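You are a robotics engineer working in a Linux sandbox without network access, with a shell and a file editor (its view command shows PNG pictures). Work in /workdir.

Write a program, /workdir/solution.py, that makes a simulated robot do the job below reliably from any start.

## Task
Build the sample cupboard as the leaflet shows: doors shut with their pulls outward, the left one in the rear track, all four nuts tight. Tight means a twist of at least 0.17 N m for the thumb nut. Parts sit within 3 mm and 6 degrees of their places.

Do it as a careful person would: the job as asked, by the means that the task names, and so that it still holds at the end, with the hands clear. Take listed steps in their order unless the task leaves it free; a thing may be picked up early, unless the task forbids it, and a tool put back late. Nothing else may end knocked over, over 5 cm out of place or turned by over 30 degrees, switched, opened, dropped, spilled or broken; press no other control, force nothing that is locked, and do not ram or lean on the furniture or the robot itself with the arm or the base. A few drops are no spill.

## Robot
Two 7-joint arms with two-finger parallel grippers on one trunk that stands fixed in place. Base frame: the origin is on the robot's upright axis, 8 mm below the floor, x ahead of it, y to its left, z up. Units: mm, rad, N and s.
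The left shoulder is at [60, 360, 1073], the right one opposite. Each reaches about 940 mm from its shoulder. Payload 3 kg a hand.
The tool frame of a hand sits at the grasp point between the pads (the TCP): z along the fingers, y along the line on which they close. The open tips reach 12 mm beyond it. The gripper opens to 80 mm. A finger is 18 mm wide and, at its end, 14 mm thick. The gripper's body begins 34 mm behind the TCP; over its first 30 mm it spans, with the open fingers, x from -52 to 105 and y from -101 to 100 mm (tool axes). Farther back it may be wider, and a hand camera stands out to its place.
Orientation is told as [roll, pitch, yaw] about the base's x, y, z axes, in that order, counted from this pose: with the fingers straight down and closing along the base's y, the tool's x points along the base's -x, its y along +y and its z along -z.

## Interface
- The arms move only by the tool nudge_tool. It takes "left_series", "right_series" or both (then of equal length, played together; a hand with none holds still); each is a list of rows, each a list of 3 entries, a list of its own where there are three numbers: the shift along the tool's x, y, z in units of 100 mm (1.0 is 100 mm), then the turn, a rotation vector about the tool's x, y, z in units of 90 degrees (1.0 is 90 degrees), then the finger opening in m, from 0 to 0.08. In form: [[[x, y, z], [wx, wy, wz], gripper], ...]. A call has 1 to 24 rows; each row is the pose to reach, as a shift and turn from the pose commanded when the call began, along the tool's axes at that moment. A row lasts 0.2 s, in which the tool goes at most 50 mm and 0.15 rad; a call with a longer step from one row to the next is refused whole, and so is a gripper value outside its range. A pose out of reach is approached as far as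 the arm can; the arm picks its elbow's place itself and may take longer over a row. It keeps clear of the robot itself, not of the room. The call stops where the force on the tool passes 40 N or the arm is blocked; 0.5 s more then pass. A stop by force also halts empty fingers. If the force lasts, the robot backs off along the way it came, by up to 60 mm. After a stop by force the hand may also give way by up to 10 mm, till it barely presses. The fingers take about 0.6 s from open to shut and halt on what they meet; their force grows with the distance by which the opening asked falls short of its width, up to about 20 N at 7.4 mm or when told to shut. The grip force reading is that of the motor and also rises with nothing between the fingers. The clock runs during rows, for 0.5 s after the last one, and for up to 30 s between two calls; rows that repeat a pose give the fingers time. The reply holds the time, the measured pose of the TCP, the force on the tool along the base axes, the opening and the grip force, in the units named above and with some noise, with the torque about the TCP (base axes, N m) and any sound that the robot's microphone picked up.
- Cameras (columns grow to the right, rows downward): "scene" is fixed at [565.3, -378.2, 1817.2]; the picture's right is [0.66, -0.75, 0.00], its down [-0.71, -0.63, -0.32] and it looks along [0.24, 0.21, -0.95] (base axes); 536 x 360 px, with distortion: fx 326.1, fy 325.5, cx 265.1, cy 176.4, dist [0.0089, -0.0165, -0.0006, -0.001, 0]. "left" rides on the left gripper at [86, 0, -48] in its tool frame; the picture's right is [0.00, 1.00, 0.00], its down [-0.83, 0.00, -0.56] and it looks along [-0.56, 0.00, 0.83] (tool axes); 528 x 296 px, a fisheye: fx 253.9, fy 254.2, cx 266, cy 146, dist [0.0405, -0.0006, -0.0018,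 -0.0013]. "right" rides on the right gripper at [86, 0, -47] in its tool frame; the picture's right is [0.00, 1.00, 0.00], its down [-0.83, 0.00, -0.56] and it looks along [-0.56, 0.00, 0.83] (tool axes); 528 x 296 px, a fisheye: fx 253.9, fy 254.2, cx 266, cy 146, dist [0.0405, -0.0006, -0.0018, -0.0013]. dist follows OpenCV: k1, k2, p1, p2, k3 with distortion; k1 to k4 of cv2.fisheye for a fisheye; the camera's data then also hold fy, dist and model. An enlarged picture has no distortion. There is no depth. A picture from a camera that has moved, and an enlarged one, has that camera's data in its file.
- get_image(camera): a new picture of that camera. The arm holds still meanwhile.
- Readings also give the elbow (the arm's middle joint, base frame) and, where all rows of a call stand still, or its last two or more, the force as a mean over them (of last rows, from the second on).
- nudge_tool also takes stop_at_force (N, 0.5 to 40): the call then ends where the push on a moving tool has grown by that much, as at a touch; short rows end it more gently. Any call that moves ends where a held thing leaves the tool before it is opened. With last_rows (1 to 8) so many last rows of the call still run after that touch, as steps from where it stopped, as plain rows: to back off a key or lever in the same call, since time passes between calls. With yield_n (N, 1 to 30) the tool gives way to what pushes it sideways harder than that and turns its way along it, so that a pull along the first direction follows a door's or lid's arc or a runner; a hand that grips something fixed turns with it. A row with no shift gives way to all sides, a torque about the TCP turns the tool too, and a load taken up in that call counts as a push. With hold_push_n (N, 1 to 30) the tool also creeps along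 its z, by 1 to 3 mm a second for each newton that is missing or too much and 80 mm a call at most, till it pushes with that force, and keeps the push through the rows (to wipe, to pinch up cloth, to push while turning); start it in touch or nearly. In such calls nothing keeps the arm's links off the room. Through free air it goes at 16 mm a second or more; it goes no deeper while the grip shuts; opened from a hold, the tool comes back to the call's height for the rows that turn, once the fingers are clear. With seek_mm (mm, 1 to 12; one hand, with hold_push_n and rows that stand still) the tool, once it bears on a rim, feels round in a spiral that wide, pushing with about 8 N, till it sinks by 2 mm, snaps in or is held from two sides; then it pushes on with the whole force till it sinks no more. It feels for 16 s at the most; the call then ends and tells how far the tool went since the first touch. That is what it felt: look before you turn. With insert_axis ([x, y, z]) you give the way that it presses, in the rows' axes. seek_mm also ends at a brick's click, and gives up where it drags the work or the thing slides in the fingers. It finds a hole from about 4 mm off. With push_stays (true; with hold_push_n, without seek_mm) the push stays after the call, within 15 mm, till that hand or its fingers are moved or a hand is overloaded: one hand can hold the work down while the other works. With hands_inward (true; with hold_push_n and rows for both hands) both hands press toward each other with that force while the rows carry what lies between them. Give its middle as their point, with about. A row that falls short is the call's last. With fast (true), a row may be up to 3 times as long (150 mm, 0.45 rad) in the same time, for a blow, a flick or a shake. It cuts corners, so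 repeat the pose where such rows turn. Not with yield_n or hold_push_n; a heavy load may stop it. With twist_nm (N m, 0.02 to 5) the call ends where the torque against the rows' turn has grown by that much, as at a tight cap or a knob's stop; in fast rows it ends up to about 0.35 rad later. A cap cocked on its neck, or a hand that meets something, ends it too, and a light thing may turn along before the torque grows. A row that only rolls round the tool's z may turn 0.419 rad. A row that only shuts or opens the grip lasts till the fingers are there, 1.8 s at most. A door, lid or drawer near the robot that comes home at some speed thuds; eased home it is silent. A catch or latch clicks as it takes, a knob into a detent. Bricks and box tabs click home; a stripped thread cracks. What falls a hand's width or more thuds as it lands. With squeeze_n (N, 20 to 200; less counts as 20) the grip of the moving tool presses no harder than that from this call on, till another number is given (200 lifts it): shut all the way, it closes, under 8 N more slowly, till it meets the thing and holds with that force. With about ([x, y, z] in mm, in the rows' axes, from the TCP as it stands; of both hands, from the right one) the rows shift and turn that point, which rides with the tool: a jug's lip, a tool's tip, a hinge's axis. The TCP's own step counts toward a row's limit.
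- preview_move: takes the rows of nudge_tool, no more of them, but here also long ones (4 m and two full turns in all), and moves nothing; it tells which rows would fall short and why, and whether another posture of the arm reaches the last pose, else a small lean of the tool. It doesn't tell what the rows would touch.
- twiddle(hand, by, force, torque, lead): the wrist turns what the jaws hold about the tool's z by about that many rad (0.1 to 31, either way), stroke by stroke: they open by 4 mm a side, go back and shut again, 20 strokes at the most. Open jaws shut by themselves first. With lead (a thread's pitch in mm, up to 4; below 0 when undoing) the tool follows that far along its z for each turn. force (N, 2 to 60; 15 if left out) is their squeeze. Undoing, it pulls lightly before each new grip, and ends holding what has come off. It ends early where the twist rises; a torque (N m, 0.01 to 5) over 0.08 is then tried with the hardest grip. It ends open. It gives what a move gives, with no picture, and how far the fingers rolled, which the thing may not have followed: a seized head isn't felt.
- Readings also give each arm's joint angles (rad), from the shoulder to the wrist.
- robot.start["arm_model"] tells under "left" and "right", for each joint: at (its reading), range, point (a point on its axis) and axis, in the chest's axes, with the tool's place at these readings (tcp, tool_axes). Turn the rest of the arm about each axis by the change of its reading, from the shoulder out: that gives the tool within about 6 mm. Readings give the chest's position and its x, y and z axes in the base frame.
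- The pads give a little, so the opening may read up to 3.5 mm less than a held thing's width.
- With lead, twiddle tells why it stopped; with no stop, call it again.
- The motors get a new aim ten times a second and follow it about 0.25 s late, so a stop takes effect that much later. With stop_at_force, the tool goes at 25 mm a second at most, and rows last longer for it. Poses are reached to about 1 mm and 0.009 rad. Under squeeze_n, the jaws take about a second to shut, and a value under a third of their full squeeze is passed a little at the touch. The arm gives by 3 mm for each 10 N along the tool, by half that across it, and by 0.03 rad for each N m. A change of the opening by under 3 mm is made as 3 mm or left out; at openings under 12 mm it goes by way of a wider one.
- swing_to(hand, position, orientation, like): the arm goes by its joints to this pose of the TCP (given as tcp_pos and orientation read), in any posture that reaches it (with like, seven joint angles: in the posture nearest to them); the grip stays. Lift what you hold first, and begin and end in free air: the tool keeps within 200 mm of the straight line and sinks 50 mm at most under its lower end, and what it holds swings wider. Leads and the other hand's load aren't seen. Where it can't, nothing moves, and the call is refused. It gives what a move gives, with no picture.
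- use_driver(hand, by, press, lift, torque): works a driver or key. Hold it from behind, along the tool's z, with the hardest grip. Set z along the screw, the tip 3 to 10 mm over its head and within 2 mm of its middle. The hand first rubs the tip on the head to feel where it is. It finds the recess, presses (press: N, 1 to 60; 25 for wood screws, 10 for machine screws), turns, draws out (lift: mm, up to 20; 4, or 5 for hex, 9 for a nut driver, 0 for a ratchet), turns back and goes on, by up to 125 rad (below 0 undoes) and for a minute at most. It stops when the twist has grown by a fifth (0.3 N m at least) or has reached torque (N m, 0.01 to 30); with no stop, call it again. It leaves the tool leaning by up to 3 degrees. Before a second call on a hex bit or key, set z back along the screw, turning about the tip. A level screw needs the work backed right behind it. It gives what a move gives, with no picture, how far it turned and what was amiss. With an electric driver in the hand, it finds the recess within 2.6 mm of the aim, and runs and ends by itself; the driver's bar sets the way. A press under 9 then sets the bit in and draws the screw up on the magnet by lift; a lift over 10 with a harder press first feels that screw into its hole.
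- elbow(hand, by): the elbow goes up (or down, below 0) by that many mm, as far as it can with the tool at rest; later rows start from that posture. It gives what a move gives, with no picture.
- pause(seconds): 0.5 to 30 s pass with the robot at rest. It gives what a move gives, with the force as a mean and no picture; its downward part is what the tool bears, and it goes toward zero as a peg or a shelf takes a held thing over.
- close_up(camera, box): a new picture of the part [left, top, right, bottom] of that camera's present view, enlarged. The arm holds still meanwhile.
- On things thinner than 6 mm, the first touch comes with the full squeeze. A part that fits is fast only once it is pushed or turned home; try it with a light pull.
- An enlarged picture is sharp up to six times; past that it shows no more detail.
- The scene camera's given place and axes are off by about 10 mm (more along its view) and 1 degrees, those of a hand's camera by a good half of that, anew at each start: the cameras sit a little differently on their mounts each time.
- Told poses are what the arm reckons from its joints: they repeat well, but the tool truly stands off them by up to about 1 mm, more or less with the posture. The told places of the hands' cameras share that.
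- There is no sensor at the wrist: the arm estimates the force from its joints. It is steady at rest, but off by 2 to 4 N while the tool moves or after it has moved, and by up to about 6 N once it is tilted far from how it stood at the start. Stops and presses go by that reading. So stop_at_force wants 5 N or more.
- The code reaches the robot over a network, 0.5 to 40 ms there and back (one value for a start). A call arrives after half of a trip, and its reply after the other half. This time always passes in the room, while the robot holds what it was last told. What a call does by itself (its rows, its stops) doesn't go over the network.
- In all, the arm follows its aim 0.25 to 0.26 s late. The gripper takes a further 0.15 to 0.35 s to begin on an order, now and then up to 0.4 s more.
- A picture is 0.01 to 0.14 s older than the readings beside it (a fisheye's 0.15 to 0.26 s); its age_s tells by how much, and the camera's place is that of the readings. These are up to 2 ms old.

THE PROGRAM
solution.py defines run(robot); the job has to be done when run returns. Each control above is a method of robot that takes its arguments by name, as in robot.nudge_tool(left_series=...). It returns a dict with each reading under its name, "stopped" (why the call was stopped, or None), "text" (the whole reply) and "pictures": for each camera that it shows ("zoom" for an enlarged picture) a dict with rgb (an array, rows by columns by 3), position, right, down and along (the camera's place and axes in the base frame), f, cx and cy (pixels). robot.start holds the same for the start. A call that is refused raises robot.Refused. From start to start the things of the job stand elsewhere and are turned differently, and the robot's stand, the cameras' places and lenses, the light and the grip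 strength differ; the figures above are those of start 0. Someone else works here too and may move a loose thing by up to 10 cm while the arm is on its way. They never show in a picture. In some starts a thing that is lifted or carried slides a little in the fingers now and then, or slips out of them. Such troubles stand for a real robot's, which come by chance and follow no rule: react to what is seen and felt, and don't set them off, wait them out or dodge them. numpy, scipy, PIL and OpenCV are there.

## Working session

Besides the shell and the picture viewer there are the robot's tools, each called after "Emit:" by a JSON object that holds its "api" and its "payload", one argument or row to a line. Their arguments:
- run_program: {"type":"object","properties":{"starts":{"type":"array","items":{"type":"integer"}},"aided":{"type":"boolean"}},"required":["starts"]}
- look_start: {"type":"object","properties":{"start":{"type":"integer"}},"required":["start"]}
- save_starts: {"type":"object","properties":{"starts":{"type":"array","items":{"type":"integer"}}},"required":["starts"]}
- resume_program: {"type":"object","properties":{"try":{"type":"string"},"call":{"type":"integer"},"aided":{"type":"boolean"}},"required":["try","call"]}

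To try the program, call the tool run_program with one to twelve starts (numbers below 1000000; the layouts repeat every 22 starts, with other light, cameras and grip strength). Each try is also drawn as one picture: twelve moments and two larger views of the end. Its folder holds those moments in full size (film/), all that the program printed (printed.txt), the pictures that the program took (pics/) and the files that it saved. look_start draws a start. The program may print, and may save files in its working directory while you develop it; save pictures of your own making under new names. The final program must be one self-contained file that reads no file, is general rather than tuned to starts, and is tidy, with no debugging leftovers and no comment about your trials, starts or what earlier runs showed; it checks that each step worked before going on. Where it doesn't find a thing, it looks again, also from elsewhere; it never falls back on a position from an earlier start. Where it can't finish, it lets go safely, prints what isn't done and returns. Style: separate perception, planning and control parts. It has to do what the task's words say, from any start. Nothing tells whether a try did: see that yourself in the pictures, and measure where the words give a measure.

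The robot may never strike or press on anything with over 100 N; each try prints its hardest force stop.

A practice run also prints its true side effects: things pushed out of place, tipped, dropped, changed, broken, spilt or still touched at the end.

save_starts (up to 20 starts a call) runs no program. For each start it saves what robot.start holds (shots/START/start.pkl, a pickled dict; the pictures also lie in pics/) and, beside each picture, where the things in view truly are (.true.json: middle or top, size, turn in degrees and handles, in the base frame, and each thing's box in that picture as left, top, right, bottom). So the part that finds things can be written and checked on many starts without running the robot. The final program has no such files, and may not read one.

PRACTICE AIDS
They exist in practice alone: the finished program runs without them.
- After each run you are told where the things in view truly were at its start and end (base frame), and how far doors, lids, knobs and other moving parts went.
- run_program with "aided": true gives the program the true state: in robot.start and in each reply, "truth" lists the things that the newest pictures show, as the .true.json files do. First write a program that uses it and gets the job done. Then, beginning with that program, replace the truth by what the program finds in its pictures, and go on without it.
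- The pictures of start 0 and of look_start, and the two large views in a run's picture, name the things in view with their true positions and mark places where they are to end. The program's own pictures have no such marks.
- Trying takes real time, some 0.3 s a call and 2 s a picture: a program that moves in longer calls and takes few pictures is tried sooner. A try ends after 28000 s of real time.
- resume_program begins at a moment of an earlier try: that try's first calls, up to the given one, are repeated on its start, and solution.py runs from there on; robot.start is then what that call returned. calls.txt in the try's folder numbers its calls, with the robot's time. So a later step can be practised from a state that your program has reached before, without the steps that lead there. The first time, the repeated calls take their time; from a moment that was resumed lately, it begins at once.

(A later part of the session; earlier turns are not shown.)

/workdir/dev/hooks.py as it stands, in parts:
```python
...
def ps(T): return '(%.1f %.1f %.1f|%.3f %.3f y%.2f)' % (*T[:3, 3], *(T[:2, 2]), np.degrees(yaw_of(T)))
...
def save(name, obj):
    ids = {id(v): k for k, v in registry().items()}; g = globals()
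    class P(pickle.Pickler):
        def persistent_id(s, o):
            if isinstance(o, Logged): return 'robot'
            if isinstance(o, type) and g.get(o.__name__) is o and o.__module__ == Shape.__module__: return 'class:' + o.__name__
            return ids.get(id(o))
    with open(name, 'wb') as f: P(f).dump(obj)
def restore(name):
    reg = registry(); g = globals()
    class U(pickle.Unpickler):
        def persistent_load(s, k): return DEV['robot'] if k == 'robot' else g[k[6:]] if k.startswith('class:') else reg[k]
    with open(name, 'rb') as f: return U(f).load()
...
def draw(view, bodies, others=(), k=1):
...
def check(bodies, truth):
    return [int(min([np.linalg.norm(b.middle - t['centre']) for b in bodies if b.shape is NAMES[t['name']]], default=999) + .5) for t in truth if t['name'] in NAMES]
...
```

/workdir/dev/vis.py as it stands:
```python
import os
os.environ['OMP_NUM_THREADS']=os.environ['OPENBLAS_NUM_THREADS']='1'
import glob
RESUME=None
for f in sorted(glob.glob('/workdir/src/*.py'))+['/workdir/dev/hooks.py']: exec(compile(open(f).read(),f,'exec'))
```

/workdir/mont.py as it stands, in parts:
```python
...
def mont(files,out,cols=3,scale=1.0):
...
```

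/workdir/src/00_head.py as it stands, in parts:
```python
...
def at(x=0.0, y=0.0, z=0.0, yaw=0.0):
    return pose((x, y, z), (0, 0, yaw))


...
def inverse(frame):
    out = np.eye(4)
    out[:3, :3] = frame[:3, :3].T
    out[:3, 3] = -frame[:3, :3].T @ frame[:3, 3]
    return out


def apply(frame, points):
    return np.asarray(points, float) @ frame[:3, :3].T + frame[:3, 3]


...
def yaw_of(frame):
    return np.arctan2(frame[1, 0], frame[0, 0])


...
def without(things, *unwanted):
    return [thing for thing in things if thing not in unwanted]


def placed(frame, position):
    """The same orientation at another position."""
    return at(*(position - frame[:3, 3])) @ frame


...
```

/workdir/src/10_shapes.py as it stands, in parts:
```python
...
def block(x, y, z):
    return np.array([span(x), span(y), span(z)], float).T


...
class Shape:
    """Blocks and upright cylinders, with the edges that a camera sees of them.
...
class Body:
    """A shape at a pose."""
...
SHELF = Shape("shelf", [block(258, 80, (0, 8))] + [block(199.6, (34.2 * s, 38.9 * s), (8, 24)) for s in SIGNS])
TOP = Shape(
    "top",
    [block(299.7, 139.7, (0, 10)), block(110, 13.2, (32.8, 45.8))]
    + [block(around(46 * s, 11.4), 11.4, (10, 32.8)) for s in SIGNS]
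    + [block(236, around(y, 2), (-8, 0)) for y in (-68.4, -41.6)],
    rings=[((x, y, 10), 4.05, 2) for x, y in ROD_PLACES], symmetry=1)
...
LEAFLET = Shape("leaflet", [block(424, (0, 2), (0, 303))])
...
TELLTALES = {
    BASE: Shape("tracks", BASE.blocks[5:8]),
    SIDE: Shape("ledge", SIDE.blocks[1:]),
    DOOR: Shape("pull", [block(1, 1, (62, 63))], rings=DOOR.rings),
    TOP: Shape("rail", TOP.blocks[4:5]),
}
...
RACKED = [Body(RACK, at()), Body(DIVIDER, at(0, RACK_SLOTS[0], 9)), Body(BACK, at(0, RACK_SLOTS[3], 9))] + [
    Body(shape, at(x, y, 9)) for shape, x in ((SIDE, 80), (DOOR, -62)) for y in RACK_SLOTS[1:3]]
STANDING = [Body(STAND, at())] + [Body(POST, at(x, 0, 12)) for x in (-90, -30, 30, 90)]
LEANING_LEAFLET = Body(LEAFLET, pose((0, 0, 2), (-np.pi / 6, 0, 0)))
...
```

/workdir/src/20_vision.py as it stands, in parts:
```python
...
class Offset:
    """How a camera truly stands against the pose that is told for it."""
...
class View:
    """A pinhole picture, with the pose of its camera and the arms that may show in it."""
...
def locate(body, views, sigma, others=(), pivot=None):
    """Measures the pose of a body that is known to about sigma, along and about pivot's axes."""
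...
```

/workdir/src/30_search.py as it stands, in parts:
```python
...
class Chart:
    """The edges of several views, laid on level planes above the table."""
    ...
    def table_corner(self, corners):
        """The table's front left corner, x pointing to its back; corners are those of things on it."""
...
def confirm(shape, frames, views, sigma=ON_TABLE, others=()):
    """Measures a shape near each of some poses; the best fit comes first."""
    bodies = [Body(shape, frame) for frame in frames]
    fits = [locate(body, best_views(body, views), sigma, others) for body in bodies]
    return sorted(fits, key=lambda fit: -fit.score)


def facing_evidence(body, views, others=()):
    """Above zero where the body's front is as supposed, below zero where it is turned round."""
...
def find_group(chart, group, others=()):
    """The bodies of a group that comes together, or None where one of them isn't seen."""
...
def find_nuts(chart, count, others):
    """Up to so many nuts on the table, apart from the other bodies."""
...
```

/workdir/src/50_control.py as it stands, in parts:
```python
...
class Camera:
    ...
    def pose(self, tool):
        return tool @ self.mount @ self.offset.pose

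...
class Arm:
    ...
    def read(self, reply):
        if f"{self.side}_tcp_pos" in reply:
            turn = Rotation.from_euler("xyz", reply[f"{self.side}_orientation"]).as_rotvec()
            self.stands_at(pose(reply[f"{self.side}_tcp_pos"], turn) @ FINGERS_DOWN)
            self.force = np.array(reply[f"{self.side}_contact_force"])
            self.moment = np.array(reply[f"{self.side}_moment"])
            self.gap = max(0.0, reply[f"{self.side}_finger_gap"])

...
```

Emit:
{"api": "run_program", "payload": {
  "starts": [110,113,115,118,119,121,122,126,128,130],
  "aided": true
}}

```text
start 110: the program ran to its end; ended at 63 s after 61 calls; force stops 0; side effects: none; picture: runs/009_start110/film.png
truly, at the start (base frame, mm): cupboard base middle [741.0, -80.0, 832.0], turned 90.0 degrees; corner post middle [648.0, -310.0, 825.0], turned -84.0 degrees; corner post middle [708.0, -303.0, 825.0], turned -84.0 degrees; corner post middle [767.0, -297.0, 825.0], turned -84.0 degrees; corner post middle [827.0, -290.0, 825.0], turned -84.0 degrees; back panel middle [886.0, 240.0, 821.0], turned -94.0 degrees; side panel middle [751.0, 169.0, 821.0], turned -94.0 degrees; sliding door middle [766.0, 310.0, 820.0], turned -94.0 degrees; side panel middle [813.0, 165.0, 821.0], turned -94.0 degrees; sliding door middle [828.0, 306.0, 820.0], turned -94.0 degrees; divider panel middle [698.0, 223.0, 791.0], turned -94.0 degrees; lipped shelf middle [905.0, -84.0, 760.0], turned -96.0 degrees; cupboard top middle [792.0, -472.0, 781.0], turned 179.0 degrees; thumb nut middle [612.0, 65.0, 756.0], turned 121.0 degrees; thumb nut middle [632.0, -10.0, 756.0], turned -81.0 degrees; thumb nut middle [606.0, -98.0, 756.0], turned -122.0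 degrees
truly, at the end (base frame, mm): cupboard base middle [741.0, -80.0, 832.0], turned 90.0 degrees; corner post middle [648.0, -310.0, 825.0], turned -84.0 degrees; corner post middle [708.0, -303.0, 825.0], turned -84.0 degrees; corner post middle [767.0, -297.0, 825.0], turned -84.0 degrees; corner post middle [827.0, -290.0, 825.0], turned -84.0 degrees; back panel middle [886.0, 240.0, 821.0], turned -94.0 degrees; side panel middle [751.0, 169.0, 821.0], turned -94.0 degrees; sliding door middle [766.0, 310.0, 820.0], turned -94.0 degrees; side panel middle [813.0, 165.0, 821.0], turned -94.0 degrees; sliding door middle [828.0, 306.0, 820.0], turned -94.0 degrees; divider panel middle [698.0, 223.0, 791.0], turned -94.0 degrees; lipped shelf middle [905.0, -84.0, 760.0], turned -96.0 degrees; cupboard top middle [792.0, -472.0, 781.0], turned 179.0 degrees; thumb nut middle [612.0, 65.0, 756.0], turned 121.0 degrees; thumb nut middle [632.0, -10.0, 756.0], turned -81.0 degrees; thumb nut middle [606.0, -98.0, 756.0], turned -122.0 degrees

start 113: the program ran to its end; ended at 65 s after 61 calls; force stops 0; side effects: none; picture: runs/009_start113/film.png
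truly, at the start (base frame, mm): cupboard base middle [697.0, 224.0, 815.0], turned -74.0 degrees; corner post middle [659.0, 13.0, 808.0], turned -76.0 degrees; corner post middle [717.0, 28.0, 808.0], turned -76.0 degrees; corner post middle [775.0, 42.0, 808.0], turned -76.0 degrees; corner post middle [834.0, 56.0, 808.0], turned -76.0 degrees; back panel middle [705.0, 606.0, 805.0], turned -82.0 degrees; side panel middle [586.0, 509.0, 805.0], turned -82.0 degrees; sliding door middle [574.0, 651.0, 803.0], turned -82.0 degrees; side panel middle [648.0, 517.0, 805.0], turned -82.0 degrees; sliding door middle [635.0, 659.0, 803.0], turned -82.0 degrees; divider panel middle [524.0, 551.0, 774.0], turned -82.0 degrees; lipped shelf middle [844.0, 310.0, 743.0], turned -73.0 degrees; cupboard top middle [811.0, -122.0, 764.0], turned 176.0 degrees; thumb nut middle [524.0, 369.0, 739.0], turned 6.0 degrees; thumb nut middle [594.0, 408.0, 739.0], turned -50.0 degrees; thumb nut middle [558.0, 255.0, 739.0], turned 66.0 degrees
truly, at the end (base frame, mm): cupboard base middle [697.0, 224.0, 815.0], turned -74.0 degrees; corner post middle [659.0, 13.0, 808.0], turned -76.0 degrees; corner post middle [717.0, 28.0, 808.0], turned -76.0 degrees; corner post middle [775.0, 42.0, 808.0], turned -76.0 degrees; corner post middle [834.0, 56.0, 808.0], turned -76.0 degrees; back panel middle [705.0, 606.0, 805.0], turned -82.0 degrees; side panel middle [586.0, 509.0, 805.0], turned -82.0 degrees; sliding door middle [574.0, 651.0, 803.0], turned -82.0 degrees; side panel middle [648.0, 517.0, 805.0], turned -82.0 degrees; sliding door middle [635.0, 659.0, 803.0], turned -82.0 degrees; divider panel middle [524.0, 551.0, 774.0], turned -82.0 degrees; lipped shelf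 middle [844.0, 310.0, 743.0], turned -73.0 degrees; cupboard top middle [811.0, -122.0, 764.0], turned 176.0 degrees; thumb nut middle [524.0, 369.0, 739.0], turned 6.0 degrees; thumb nut middle [594.0, 408.0, 739.0], turned -50.0 degrees; thumb nut middle [558.0, 255.0, 739.0], turned 66.0 degrees

start 115: the program ran to its end; ended at 60 s after 58 calls; force stops 0; side effects: none; picture: runs/009_start115/film.png
truly, at the start (base frame, mm): cupboard base middle [577.0, -193.0, 816.0], turned -102.0 degrees; corner post middle [400.0, -384.0, 809.0], turned -101.0 degrees; corner post middle [459.0, -396.0, 809.0], turned -101.0 degrees; corner post middle [517.0, -408.0, 809.0], turned -101.0 degrees; corner post middle [576.0, -420.0, 809.0], turned -101.0 degrees; back panel middle [743.0, 140.0, 805.0], turned -88.0 degrees; side panel middle [616.0, 56.0, 805.0], turned -88.0 degrees; sliding door middle [617.0, 198.0, 804.0], turned -88.0 degrees; side panel middle [678.0, 58.0, 805.0], turned -88.0 degrees; sliding door middle [679.0, 200.0, 804.0], turned -88.0 degrees; divider panel middle [558.0, 105.0, 775.0], turned -88.0 degrees; lipped shelf middle [721.0, -264.0, 744.0], turned -110.0 degrees; cupboard top middle [497.0, -563.0, 765.0], turned 170.0 degrees; thumb nut middle [484.0, -64.0, 740.0], turned 52.0 degrees; thumb nut middle [485.0, -125.0, 740.0], turned -92.0 degrees; thumb nut middle [429.0, -192.0, 740.0], turned -162.0 degrees
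truly, at the end (base frame, mm): cupboard base middle [577.0, -193.0, 816.0], turned -102.0 degrees; corner post middle [400.0, -384.0, 809.0], turned -101.0 degrees; corner post middle [459.0, -396.0, 809.0], turned -101.0 degrees; corner post middle [517.0, -408.0, 809.0], turned -101.0 degrees; corner post middle [576.0, -420.0, 809.0], turned -101.0 degrees; back panel middle [743.0, 140.0, 805.0], turned -88.0 degrees; side panel middle [616.0, 56.0, 805.0], turned -88.0 degrees; sliding door middle [617.0, 198.0, 804.0], turned -88.0 degrees; side panel middle [678.0, 58.0, 805.0], turned -88.0 degrees; sliding door middle [679.0, 200.0, 804.0], turned -88.0 degrees; divider panel middle [558.0, 105.0, 775.0], turned -88.0 degrees; lipped shelf middle [721.0, -264.0, 744.0], turned -110.0 degrees; cupboard top middle [497.0, -563.0, 765.0], turned 170.0 degrees; thumb nut middle [484.0, -64.0, 740.0], turned 52.0 degrees; thumb nut middle [485.0, -125.0, 740.0], turned -92.0 degrees; thumb nut middle [429.0, -192.0, 740.0], turned -162.0 degrees

start 118: the program ran to its end; ended at 65 s after 61 calls; force stops 0; side effects: none; picture: runs/009_start118/film.png
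truly, at the start (base frame, mm): cupboard base middle [725.0, 74.0, 817.0], turned -86.0 degrees; corner post middle [653.0, -151.0, 809.0], turned -85.0 degrees; corner post middle [713.0, -146.0, 809.0], turned -85.0 degrees; corner post middle [772.0, -141.0, 809.0], turned -85.0 degrees; corner post middle [832.0, -135.0, 809.0], turned -85.0 degrees; back panel middle [860.0, 422.0, 806.0], turned -95.0 degrees; side panel middle [724.0, 353.0, 806.0], turned -95.0 degrees; sliding door middle [742.0, 494.0, 804.0], turned -95.0 degrees; side panel middle [786.0, 348.0, 806.0], turned -95.0 degrees; sliding door middle [804.0, 489.0, 804.0], turned -95.0 degrees; divider panel middle [672.0, 408.0, 775.0], turned -95.0 degrees; lipped shelf middle [857.0, 120.0, 744.0], turned -86.0 degrees; cupboard top middle [759.0, -263.0, 765.0], turned -177.0 degrees; thumb nut middle [596.0, 240.0, 740.0], turned -115.0 degrees; thumb nut middle [611.0, 133.0, 740.0], turned -79.0 degrees; thumb nut middle [556.0, 61.0, 740.0], turned 10.0 degrees
truly, at the end (base frame, mm): cupboard base middle [725.0, 74.0, 817.0], turned -86.0 degrees; corner post middle [653.0, -151.0, 809.0], turned -85.0 degrees; corner post middle [713.0, -146.0, 809.0], turned -85.0 degrees; corner post middle [772.0, -141.0, 809.0], turned -85.0 degrees; corner post middle [832.0, -135.0, 809.0], turned -85.0 degrees; back panel middle [860.0, 422.0, 806.0], turned -95.0 degrees; side panel middle [724.0, 353.0, 806.0], turned -95.0 degrees; sliding door middle [742.0, 494.0, 804.0], turned -95.0 degrees; side panel middle [786.0, 348.0, 806.0], turned -95.0 degrees; sliding door middle [804.0, 489.0, 804.0], turned -95.0 degrees; divider panel middle [672.0, 408.0, 775.0], turned -95.0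 degrees; lipped shelf middle [857.0, 120.0, 744.0], turned -86.0 degrees; cupboard top middle [759.0, -263.0, 765.0], turned -177.0 degrees; thumb nut middle [596.0, 240.0, 740.0], turned -115.0 degrees; thumb nut middle [611.0, 133.0, 740.0], turned -79.0 degrees; thumb nut middle [556.0, 61.0, 740.0], turned 10.0 degrees

start 119: the program ran to its end; ended at 64 s after 61 calls; force stops 0; side effects: none; picture: runs/009_start119/film.png
truly, at the start (base frame, mm): cupboard base middle [740.0, -51.0, 815.0], turned -99.0 degrees; corner post middle [625.0, -261.0, 808.0], turned -97.0 degrees; corner post middle [684.0, -269.0, 808.0], turned -97.0 degrees; corner post middle [744.0, -277.0, 808.0], turned -97.0 degrees; corner post middle [803.0, -284.0, 808.0], turned -97.0 degrees; back panel middle [901.0, 295.0, 804.0], turned -86.0 degrees; side panel middle [777.0, 205.0, 804.0], turned -86.0 degrees; sliding door middle [773.0, 347.0, 803.0], turned -86.0 degrees; side panel middle [839.0, 210.0, 804.0], turned -86.0 degrees; sliding door middle [835.0, 352.0, 803.0], turned -86.0 degrees; divider panel middle [718.0, 251.0, 774.0], turned -86.0 degrees; lipped shelf middle [903.0, -88.0, 743.0], turned -95.0 degrees; cupboard top middle [731.0, -467.0, 764.0], turned -178.0 degrees; thumb nut middle [586.0, 51.0, 739.0], turned -34.0 degrees; thumb nut middle [604.0, -7.0, 739.0], turned 101.0 degrees; thumb nut middle [612.0, -102.0, 739.0], turned -83.0 degrees
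truly, at the end (base frame, mm): cupboard base middle [740.0, -51.0, 815.0], turned -99.0 degrees; corner post middle [625.0, -261.0, 808.0], turned -97.0 degrees; corner post middle [684.0, -269.0, 808.0], turned -97.0 degrees; corner post middle [744.0, -277.0, 808.0], turned -97.0 degrees; corner post middle [803.0, -284.0, 808.0], turned -97.0 degrees; back panel middle [901.0, 295.0, 804.0], turned -86.0 degrees; side panel middle [777.0, 205.0, 804.0], turned -86.0 degrees; sliding door middle [773.0, 347.0, 803.0], turned -86.0 degrees; side panel middle [839.0, 210.0, 804.0], turned -86.0 degrees; sliding door middle [835.0, 352.0, 803.0], turned -86.0 degrees; divider panel middle [718.0, 251.0, 774.0], turned -86.0 degrees; lipped shelf middle [903.0, -88.0, 743.0], turned -95.0 degrees; cupboard top middle [731.0, -467.0, 764.0], turned -178.0 degrees; thumb nut middle [586.0, 51.0, 739.0], turned -34.0 degrees; thumb nut middle [604.0, -7.0, 739.0], turned 101.0 degrees; thumb nut middle [612.0, -102.0, 739.0], turned -83.0 degrees

start 121: the program ran to its end; ended at 64 s after 61 calls; force stops 0; side effects: none; picture: runs/009_start121/film.png
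truly, at the start (base frame, mm): cupboard base middle [655.0, 217.0, 831.0], turned -76.0 degrees; corner post middle [651.0, 6.0, 823.0], turned -77.0 degrees; corner post middle [710.0, 20.0, 823.0], turned -77.0 degrees; corner post middle [768.0, 33.0, 823.0], turned -77.0 degrees; corner post middle [827.0, 46.0, 823.0], turned -77.0 degrees; back panel middle [685.0, 636.0, 820.0], turned -69.0 degrees; side panel middle [592.0, 515.0, 820.0], turned -69.0 degrees; sliding door middle [547.0, 649.0, 818.0], turned -69.0 degrees; side panel middle [650.0, 537.0, 820.0], turned -69.0 degrees; sliding door middle [604.0, 672.0, 818.0], turned -69.0 degrees; divider panel middle [522.0, 541.0, 789.0], turned -69.0 degrees; lipped shelf middle [849.0, 270.0, 758.0], turned -73.0 degrees; cupboard top middle [838.0, -119.0, 779.0], turned -157.0 degrees; thumb nut middle [588.0, 426.0, 754.0], turned -103.0 degrees; thumb nut middle [497.0, 281.0, 754.0], turned -37.0 degrees; thumb nut middle [539.0, 145.0, 754.0], turned 23.0 degrees
truly, at the end (base frame, mm): cupboard base middle [655.0, 217.0, 831.0], turned -76.0 degrees; corner post middle [651.0, 6.0, 823.0], turned -77.0 degrees; corner post middle [710.0, 20.0, 823.0], turned -77.0 degrees; corner post middle [768.0, 33.0, 823.0], turned -77.0 degrees; corner post middle [827.0, 46.0, 823.0], turned -77.0 degrees; back panel middle [685.0, 636.0, 820.0], turned -69.0 degrees; side panel middle [592.0, 515.0, 820.0], turned -69.0 degrees; sliding door middle [547.0, 649.0, 818.0], turned -69.0 degrees; side panel middle [650.0, 537.0, 820.0], turned -69.0 degrees; sliding door middle [604.0, 672.0, 818.0], turned -69.0 degrees; divider panel middle [522.0, 541.0, 789.0], turned -69.0 degrees; lipped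 shelf middle [849.0, 270.0, 758.0], turned -73.0 degrees; cupboard top middle [838.0, -119.0, 779.0], turned -157.0 degrees; thumb nut middle [588.0, 426.0, 754.0], turned -103.0 degrees; thumb nut middle [497.0, 281.0, 754.0], turned -37.0 degrees; thumb nut middle [539.0, 145.0, 754.0], turned 23.0 degrees

start 122: the program ran to its end; ended at 66 s after 61 calls; force stops 0; side effects: none; picture: runs/009_start122/film.png
truly, at the start (base frame, mm): cupboard base middle [721.0, -90.0, 815.0], turned -100.0 degrees; corner post middle [598.0, -340.0, 807.0], turned -88.0 degrees; corner post middle [658.0, -337.0, 807.0], turned -88.0 degrees; corner post middle [718.0, -335.0, 807.0], turned -88.0 degrees; corner post middle [778.0, -332.0, 807.0], turned -88.0 degrees; back panel middle [848.0, 212.0, 804.0], turned -106.0 degrees; side panel middle [701.0, 172.0, 804.0], turned -106.0 degrees; sliding door middle [747.0, 306.0, 802.0], turned -106.0 degrees; side panel middle [761.0, 154.0, 804.0], turned -106.0 degrees; sliding door middle [806.0, 289.0, 802.0], turned -106.0 degrees; divider panel middle [661.0, 236.0, 773.0], turned -106.0 degrees; lipped shelf middle [864.0, -71.0, 742.0], turned -102.0 degrees; cupboard top middle [663.0, -515.0, 763.0], turned 162.0 degrees; thumb nut middle [625.0, 34.0, 738.0], turned -117.0 degrees; thumb nut middle [591.0, -27.0, 738.0], turned 56.0 degrees; thumb nut middle [606.0, -84.0, 738.0], turned 177.0 degrees
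truly, at the end (base frame, mm): cupboard base middle [721.0, -90.0, 815.0], turned -100.0 degrees; corner post middle [598.0, -340.0, 807.0], turned -88.0 degrees; corner post middle [658.0, -337.0, 807.0], turned -88.0 degrees; corner post middle [718.0, -335.0, 807.0], turned -88.0 degrees; corner post middle [778.0, -332.0, 807.0], turned -88.0 degrees; back panel middle [848.0, 212.0, 804.0], turned -106.0 degrees; side panel middle [701.0, 172.0, 804.0], turned -106.0 degrees; sliding door middle [747.0, 306.0, 802.0], turned -106.0 degrees; side panel middle [761.0, 154.0, 804.0], turned -106.0 degrees; sliding door middle [806.0, 289.0, 802.0], turned -106.0 degrees; divider panel middle [661.0, 236.0, 773.0], turned -106.0 degrees; lipped shelf middle [864.0, -71.0, 742.0], turned -102.0 degrees; cupboard top middle [663.0, -515.0, 763.0], turned 162.0 degrees; thumb nut middle [625.0, 34.0, 738.0], turned -117.0 degrees; thumb nut middle [591.0, -27.0, 738.0], turned 56.0 degrees; thumb nut middle [606.0, -84.0, 738.0], turned 177.0 degrees

start 126: the program ran to its end; ended at 65 s after 61 calls; force stops 0; side effects: none; picture: runs/009_start126/film.png
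truly, at the start (base frame, mm): cupboard base middle [665.0, -191.0, 818.0], turned -100.0 degrees; corner post middle [560.0, -439.0, 810.0], turned -95.0 degrees; corner post middle [619.0, -445.0, 810.0], turned -95.0 degrees; corner post middle [679.0, -450.0, 810.0], turned -95.0 degrees; corner post middle [739.0, -455.0, 810.0], turned -95.0 degrees; back panel middle [873.0, 81.0, 807.0], turned -112.0 degrees; side panel middle [723.0, 55.0, 807.0], turned -112.0 degrees; sliding door middle [781.0, 185.0, 805.0], turned -112.0 degrees; side panel middle [781.0, 32.0, 807.0], turned -112.0 degrees; sliding door middle [839.0, 162.0, 805.0], turned -112.0 degrees; divider panel middle [689.0, 122.0, 776.0], turned -112.0 degrees; lipped shelf middle [798.0, -277.0, 745.0], turned 81.0 degrees; cupboard top middle [594.0, -617.0, 766.0], turned -175.0 degrees; thumb nut middle [580.0, 0.0, 741.0], turned -65.0 degrees; thumb nut middle [552.0, -132.0, 741.0], turned -149.0 degrees; thumb nut middle [527.0, -206.0, 741.0], turned -115.0 degrees
truly, at the end (base frame, mm): cupboard base middle [665.0, -191.0, 818.0], turned -100.0 degrees; corner post middle [560.0, -439.0, 810.0], turned -95.0 degrees; corner post middle [619.0, -445.0, 810.0], turned -95.0 degrees; corner post middle [679.0, -450.0, 810.0], turned -95.0 degrees; corner post middle [739.0, -455.0, 810.0], turned -95.0 degrees; back panel middle [873.0, 81.0, 807.0], turned -112.0 degrees; side panel middle [723.0, 55.0, 807.0], turned -112.0 degrees; sliding door middle [781.0, 185.0, 805.0], turned -112.0 degrees; side panel middle [781.0, 32.0, 807.0], turned -112.0 degrees; sliding door middle [839.0, 162.0, 805.0], turned -112.0 degrees; divider panel middle [689.0, 122.0, 776.0],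 turned -112.0 degrees; lipped shelf middle [798.0, -277.0, 745.0], turned 81.0 degrees; cupboard top middle [594.0, -617.0, 766.0], turned -175.0 degrees; thumb nut middle [580.0, 0.0, 741.0], turned -65.0 degrees; thumb nut middle [552.0, -132.0, 741.0], turned -149.0 degrees; thumb nut middle [527.0, -206.0, 741.0], turned -115.0 degrees

start 128: the program ran to its end; ended at 63 s after 61 calls; force stops 0; side effects: none; picture: runs/009_start128/film.png
truly, at the start (base frame, mm): cupboard base middle [738.0, 65.0, 823.0], turned -86.0 degrees; corner post middle [692.0, -136.0, 816.0], turned -85.0 degrees; corner post middle [751.0, -131.0, 816.0], turned -85.0 degrees; corner post middle [811.0, -125.0, 816.0], turned -85.0 degrees; corner post middle [871.0, -120.0, 816.0], turned -85.0 degrees; back panel middle [831.0, 437.0, 813.0], turned -78.0 degrees; side panel middle [721.0, 332.0, 813.0], turned -78.0 degrees; sliding door middle [697.0, 472.0, 811.0], turned -78.0 degrees; side panel middle [781.0, 345.0, 813.0], turned -78.0 degrees; sliding door middle [758.0, 485.0, 811.0], turned -78.0 degrees; divider panel middle [656.0, 369.0, 782.0], turned -78.0 degrees; lipped shelf middle [877.0, 65.0, 751.0], turned -84.0 degrees; cupboard top middle [738.0, -307.0, 772.0], turned 179.0 degrees; thumb nut middle [594.0, 66.0, 747.0], turned 92.0 degrees; thumb nut middle [576.0, -37.0, 747.0], turned -79.0 degrees; thumb nut middle [631.0, -68.0, 747.0], turned -75.0 degrees
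truly, at the end (base frame, mm): cupboard base middle [738.0, 65.0, 823.0], turned -86.0 degrees; corner post middle [692.0, -136.0, 816.0], turned -85.0 degrees; corner post middle [751.0, -131.0, 816.0], turned -85.0 degrees; corner post middle [811.0, -125.0, 816.0], turned -85.0 degrees; corner post middle [871.0, -120.0, 816.0], turned -85.0 degrees; back panel middle [831.0, 437.0, 813.0], turned -78.0 degrees; side panel middle [721.0, 332.0, 813.0], turned -78.0 degrees; sliding door middle [697.0, 472.0, 811.0], turned -78.0 degrees; side panel middle [781.0, 345.0, 813.0], turned -78.0 degrees; sliding door middle [758.0, 485.0, 811.0], turned -78.0 degrees; divider panel middle [656.0, 369.0, 782.0], turned -78.0 degrees; lipped shelf middle [877.0, 65.0, 751.0], turned -84.0 degrees; cupboard top middle [738.0, -307.0, 772.0], turned 179.0 degrees; thumb nut middle [594.0, 66.0, 747.0], turned 92.0 degrees; thumb nut middle [576.0, -37.0, 747.0], turned -79.0 degrees; thumb nut middle [631.0, -68.0, 747.0], turned -75.0 degrees

start 130: the program ran to its end; ended at 64 s after 61 calls; force stops 0; side effects: none; picture: runs/009_start130/film.png
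truly, at the start (base frame, mm): cupboard base middle [691.0, 77.0, 822.0], turned -88.0 degrees; corner post middle [632.0, -149.0, 814.0], turned -89.0 degrees; corner post middle [692.0, -148.0, 814.0], turned -89.0 degrees; corner post middle [752.0, -148.0, 814.0], turned -89.0 degrees; corner post middle [812.0, -147.0, 814.0], turned -89.0 degrees; back panel middle [789.0, 378.0, 811.0], turned -96.0 degrees; side panel middle [652.0, 312.0, 811.0], turned -96.0 degrees; sliding door middle [673.0, 453.0, 809.0], turned -96.0 degrees; side panel middle [713.0, 306.0, 811.0], turned -96.0 degrees; sliding door middle [734.0, 446.0, 809.0], turned -96.0 degrees; divider panel middle [601.0, 368.0, 780.0], turned -96.0 degrees; lipped shelf middle [827.0, 80.0, 749.0], turned -91.0 degrees; cupboard top middle [716.0, -319.0, 770.0], turned 154.0 degrees; thumb nut middle [572.0, 185.0, 745.0], turned -89.0 degrees; thumb nut middle [579.0, 79.0, 745.0], turned -76.0 degrees; thumb nut middle [571.0, -43.0, 745.0], turned -1.0 degrees
truly, at the end (base frame, mm): cupboard base middle [691.0, 77.0, 822.0], turned -88.0 degrees; corner post middle [632.0, -149.0, 814.0], turned -89.0 degrees; corner post middle [692.0, -148.0, 814.0], turned -89.0 degrees; corner post middle [752.0, -148.0, 814.0], turned -89.0 degrees; corner post middle [812.0, -147.0, 814.0], turned -89.0 degrees; back panel middle [789.0, 378.0, 811.0], turned -96.0 degrees; side panel middle [652.0, 312.0, 811.0], turned -96.0 degrees; sliding door middle [673.0, 453.0, 809.0], turned -96.0 degrees; side panel middle [713.0, 306.0, 811.0], turned -96.0 degrees; sliding door middle [734.0, 446.0, 809.0], turned -96.0 degrees; divider panel middle [601.0, 368.0, 780.0], turned -96.0 degrees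; lipped shelf middle [827.0, 80.0, 749.0], turned -91.0 degrees; cupboard top middle [716.0, -319.0, 770.0], turned 154.0 degrees; thumb nut middle [572.0, 185.0, 745.0], turned -89.0 degrees; thumb nut middle [579.0, 79.0, 745.0], turned -76.0 degrees; thumb nut middle [571.0, -43.0, 745.0], turned -1.0 degrees
```

```bash
cd /workdir && grep -h calib runs/009*/dbg.txt | cut -c1-150; cat > dev/t2.py <<'EOF'
exec(open('/workdir/dev/vis.py').read())
ims=[]
for S in sys.argv[1:]:
    D=restore(f'runs/009_start{S}/survey.pkl'); scene,views,truth=D['scene'],D['views'],D['truth']; t=time.time()
    chart=Chart(views,scene.table); B=[scene.base]
    for g in (RACKED,STANDING,[Body(SHELF,at())],[Body(TOP,at(z=14))]): B+=find_group(chart,g,B) or []
    B+=find_nuts(chart,5,B)
    c=chart.table_corner(np.concatenate([b.corners for b in B]))
    sc=[int(10*confirm(b.shape,[b.pose],views,others=without(B,b))[0].score) for b in B]
    print(S,check(B,truth),''.join(map(str,sc)),np.round([facing_evidence(b,views,B) for b in B if b.shape in TELLTALES]),np.round([*c[:2,3],np.degrees(yaw_of(c))]),'%.0f s'%(time.time()-t))
    save(f'/tmp/B{S}.pkl',(B,c))
    V=View(D['top'],Offset(np.eye(4))); ims.append(draw(V,B+[Body(Shape('t',[block((0,700),(-1500,0),(-1,0))]),c)]))
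mont(ims,'/tmp/a.png',3)
EOF
python3 dev/t2.py 110 113 115 118 119 121 122 126 128 130
```

```text
[39 33s c6] calibrated left 6 0.79 (741.4 -79.2 748.1|-0.000 -0.000 y90.26) [ 4.43  3.3  -3.77  4.38 -2.53  8.97]
[59 59s c8] calibrated right 6 0.83 (741.5 -80.0 748.0|-0.001 0.001 y90.12) [-6.31 -8.39  1.68 -2.8  -5.89  1.7 ]
[39 35s c6] calibrated left 6 0.84 (696.6 224.3 731.2|0.000 -0.001 y-74.30) [ 0.42 -0.94 -8.64  0.37 -2.74  3.4 ]
[59 60s c8] calibrated right 6 0.83 (697.0 224.1 731.6|-0.000 -0.000 y-74.35) [ 4.55  0.94 -1.86  2.77  1.56  4.55]
[39 34s c6] calibrated left 6 0.87 (576.2 -192.9 732.3|0.002 0.000 y-101.96) [-0.29 -4.89 -4.23  8.86  0.2  -1.54]
[56 55s c7] calibrated right 5 0.84 (575.8 -193.1 731.2|0.004 -0.001 y-102.08) [ -0.89  -2.1  -10.65   1.91   3.06  15.1 ]
[39 35s c6] calibrated left 6 0.85 (724.5 73.3 732.5|0.003 0.001 y-85.59) [-1.75  4.47  0.63  4.53 -3.24  1.24]
[59 60s c8] calibrated right 6 0.83 (725.0 73.7 732.8|0.001 0.001 y-85.65) [ 0.38 -1.41  0.43 -7.62 -5.43 -7.36]
[39 33s c6] calibrated left 6 0.75 (740.9 -51.0 731.4|-0.000 0.000 y-99.23) [-2.7   2.54  5.84 -4.48  9.6  11.79]
[59 60s c8] calibrated right 6 0.82 (739.4 -50.4 730.7|0.003 0.001 y-99.30) [ 0.24  2.67 -6.24  4.33 -0.91  9.49]
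[39 35s c6] calibrated left 6 0.85 (655.5 216.5 746.1|-0.000 0.000 y-76.26) [ -6.31   4.54   1.26   2.56  12.67 -15.39]
[59 60s c8] calibrated right 6 0.79 (655.5 216.1 746.7|-0.000 0.001 y-76.50) [ 3.44 12.07  9.67  2.4   9.86 -4.89]
[39 36s c6] calibrated left 6 0.75 (721.2 -89.6 730.8|-0.000 -0.001 y-100.20) [ -1.69  -4.39  -4.81  -4.95 -10.32  -2.43]
[59 63s c8] calibrated right 6 0.78 (721.2 -90.4 730.8|0.001 0.000 y-100.20) [ 0.68  2.22  5.28 -6.4  -0.79 -3.33]
[39 35s c6] calibrated left 6 0.81 (665.6 -190.8 733.6|0.000 -0.000 y-99.53) [-4.27  0.34  4.24 -3.34  3.15 -4.79]
[59 62s c8] calibrated right 6 0.82 (666.0 -191.4 733.0|0.000 -0.001 y-99.57) [ 0.28  1.01  2.35 -6.18  7.26  4.28]
[39 34s c6] calibrated left 6 0.83 (737.2 64.1 739.3|0.001 0.001 y-86.10) [ 4.81 -1.64  3.85  5.14  3.51 -0.54]
[59 59s c8] calibrated right 6 0.84 (736.9 63.8 737.7|0.004 0.001 y-86.23) [-3.77  1.36 -5.   -4.85 -0.63  6.68]
[39 34s c6] calibrated left 6 0.88 (690.8 76.3 737.2|0.002 0.000 y-88.57) [-4.29  7.66 -5.22  7.52 -6.14 -8.64]
[59 60s c8] calibrated right 6 0.8 (690.1 77.5 737.8|0.003 -0.000 y-88.43) [ 0.42  8.49  6.54 -7.17 -3.63  6.  ]
110 [2, 1, 2, 1, 2, 1, 3, 2, 1, 1, 31, 3, 2, 3, 3, 3] 77588878888887888877 [110.  25.   1.  12.   0.   9.] [558. 553.  -1.] 8 s
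113 [2, 1, 1, 2, 2, 1, 2, 1, 4, 1, 4, 1, 2, 1, 1, 2] 78999899888887788876 [122.  34.  17.  21.   7.  -4.] [360. 808.  13.] 9 s
115 [1, 2, 2, 2, 3, 2, 1, 1, 1, 1, 21, 2, 3, 1, 1, 1] 88488798899898888876 [ 97.  39.  23.  51.  17. -12.] [543. 463. -13.] 9 s
118 [1, 2, 2, 1, 1, 3, 2, 2, 3, 4, 3, 2, 1, 2, 1, 1] 78998998888887988876 [107.  24.   0.  27.   7.  -4.] [487. 672.   3.] 9 s
119 [2, 2, 2, 2, 7, 1, 1, 2, 2, 1, 32, 1, 3, 1, 2, 65] 67487797888786886776 [109.  12.   6.  17.   0.  -6.] [608. 566.  -4.] 8 s
121 [2, 2, 2, 2, 2, 2, 0, 3, 1, 1, 3, 2, 1, 1, 1, 1] 88888988788887798837 [139.  35.   0.  24.   7.  -5.] [294. 899.  14.] 9 s
122 [2, 2, 4, 1, 4, 2, 3, 1, 1, 1, 4, 1, 2, 2, 1, 1] 77898788688888787776 [108.  34.   8.  17.   2.  -0.] [672. 525. -13.] 8 s
126 [1, 1, 2, 2, 2, 15, 1, 1, 1, 1, 2, 1, 2, 1, 1, 1] 88988889988888888886 [162.  35.   8.  29.   8. -16.] [630. 427. -13.] 9 s
128 [2, 2, 1, 1, 3, 1, 1, 2, 1, 2, 33, 2, 3, 2, 2, 2] 78599988787886977776 [106.  26.   0.  35.   0.   2.] [497. 655.   3.] 9 s
130 [2, 1, 2, 1, 3, 18, 2, 2, 4, 2, 1, 3, 1, 2, 2, 3] 88999899888887898886 [152.  25.   6.  42.  19.   9.] [499. 695.  -1.] 9 s
```

View /tmp/a.png

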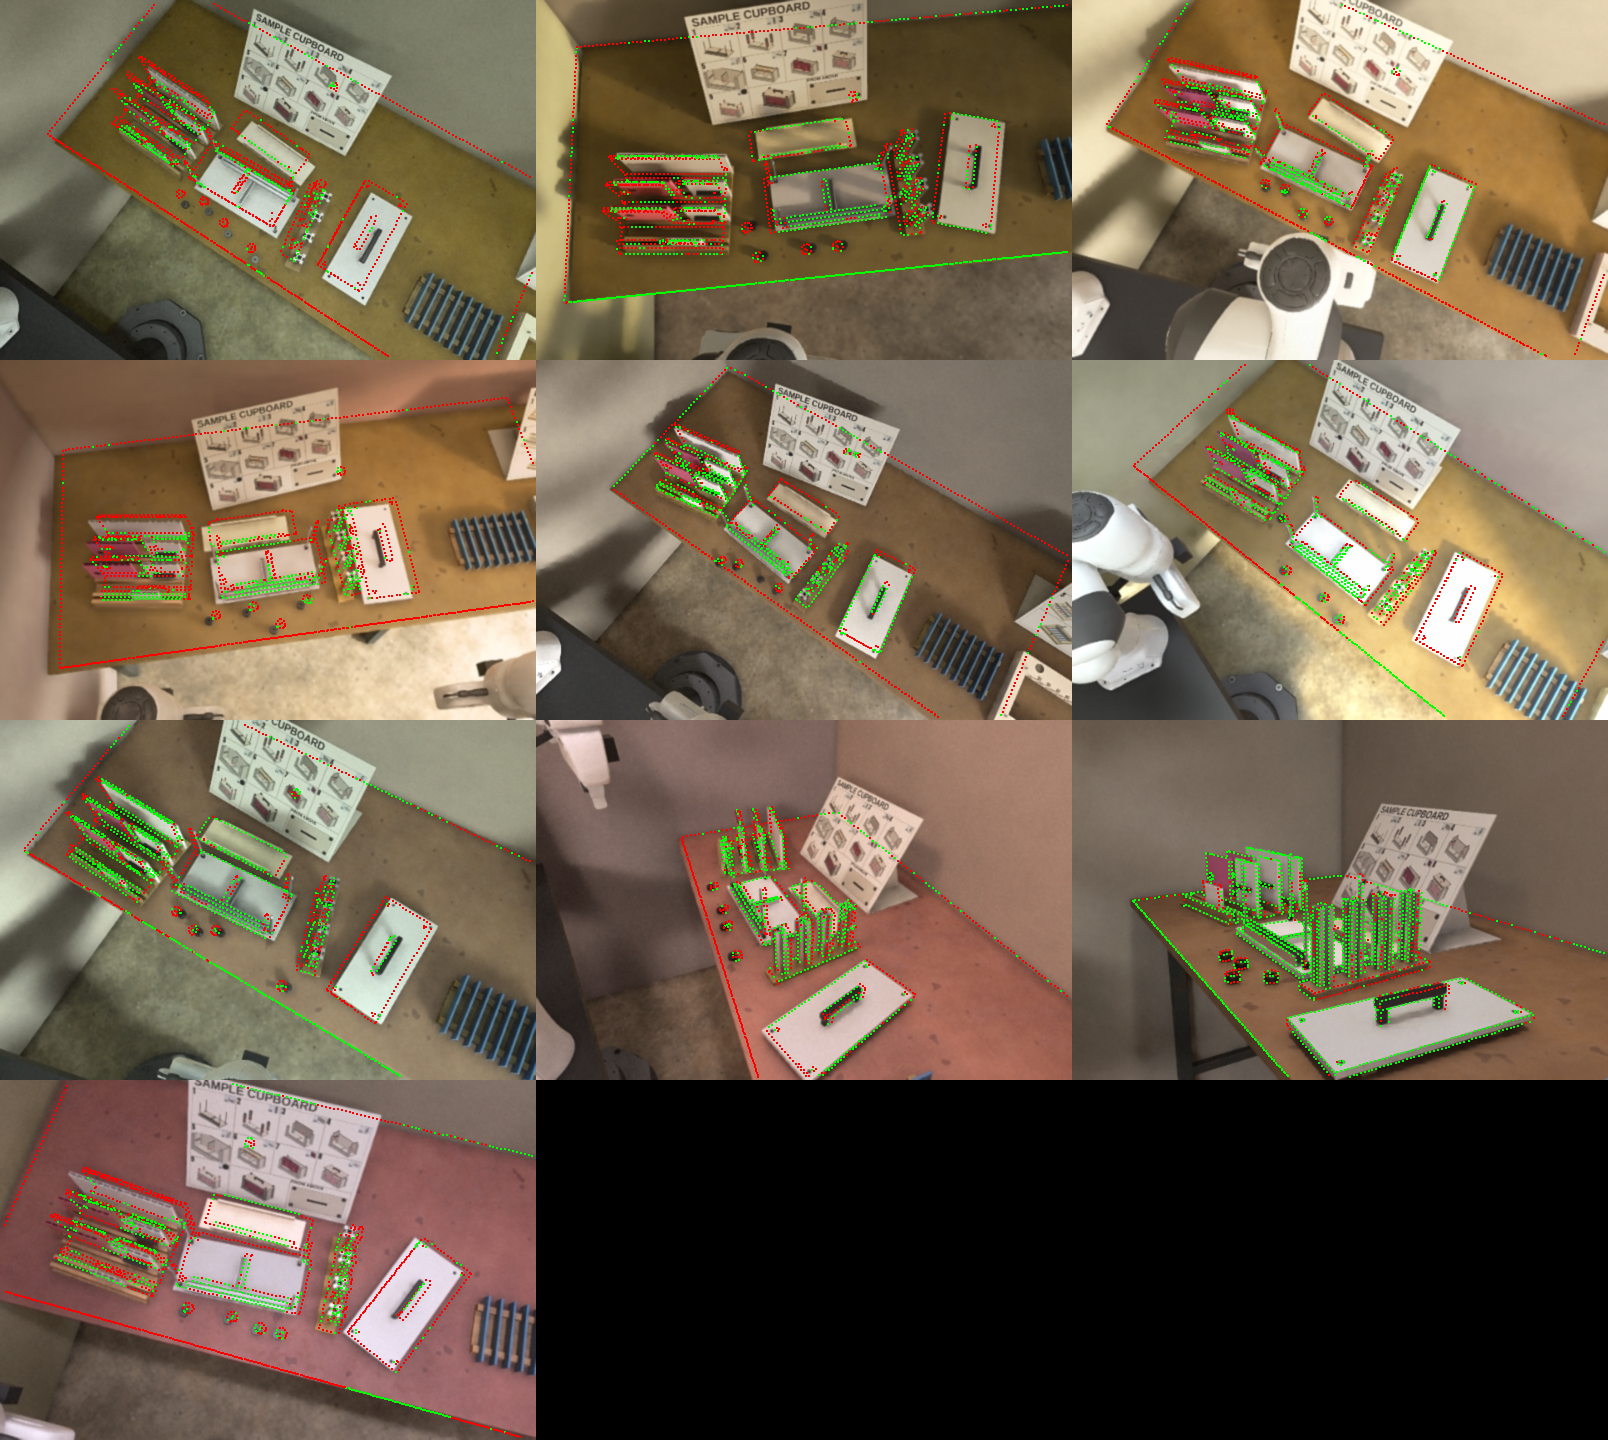

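```bash
cd /workdir && cat > dev/t3.py <<'EOF'
exec(open('/workdir/dev/vis.py').read())
ims=[]
for S in sys.argv[1:]:
    D=restore(f'runs/009_start{S}/survey.pkl'); scene,views,truth=D['scene'],D['views'],D['truth']; t=time.time()
    B,c=restore(f'/tmp/B{S}.pkl'); rack=B[1]; shelf=[b for b in B if b.shape is SHELF][0]
    print(S,[int(round(apply(inverse(rack.pose),t['centre'])[0])) for t in truth[5:11]],end=' ')
    guess=placed(c@at(yaw=-np.pi/2),shelf.pose[:3,3])@at(y=120)
    for V in (D['wide'],):
        L=Body(LEAFLET,guess@LEANING_LEAFLET.pose); fit=locate(L,V,(50,30,1,.003,.001,.05),B,guess); L.pose=fit.pose
        print(round(fit.score,2),ps(inverse(guess)@L.pose))
    ims.append(draw(D['wide'][1],[L],B))
mont(ims,'/tmp/a.png',4,0.7)
EOF
python3 dev/t3.py 110 113 115 118 119 121 122 126 128 130
```

```text
110 [0, 80, -62, 80, -62, 30] 0.98 (-16.6 -15.0 3.3|-0.023 0.498 y2.61)
113 [1, 82, -61, 82, -61, 32] 0.97 (-35.4 -36.9 2.2|-0.040 0.497 y4.65)
115 [1, 81, -61, 81, -61, 30] 0.9 (-54.4 -23.9 2.1|0.007 0.499 y-0.81)
118 [-2, 77, -65, 77, -65, 26] 0.92 (119.5 1.4 2.3|-0.069 0.494 y8.06)
119 [-1, 81, -61, 80, -62, 31] 0.93 (-23.5 -13.3 4.3|-0.090 0.489 y10.56)
121 [1, 81, -61, 81, -62, 31] 0.95 (-115.4 -50.8 2.8|-0.016 0.498 y1.84)
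122 [1, 80, -61, 81, -61, 30] 0.97 (14.3 -26.7 2.8|0.036 0.498 y-4.21)
126 [1, 81, -61, 81, -62, 31] 0.95 (-124.4 -20.8 2.4|-0.051 0.497 y5.97)
128 [0, 80, -62, 79, -62, 30] 0.9 (-59.7 -35.6 1.9|0.046 0.500 y-5.37)
130 [-1, 79, -63, 79, -63, 29] 0.86 (13.9 -55.4 1.0|0.004 0.501 y-0.50)
```

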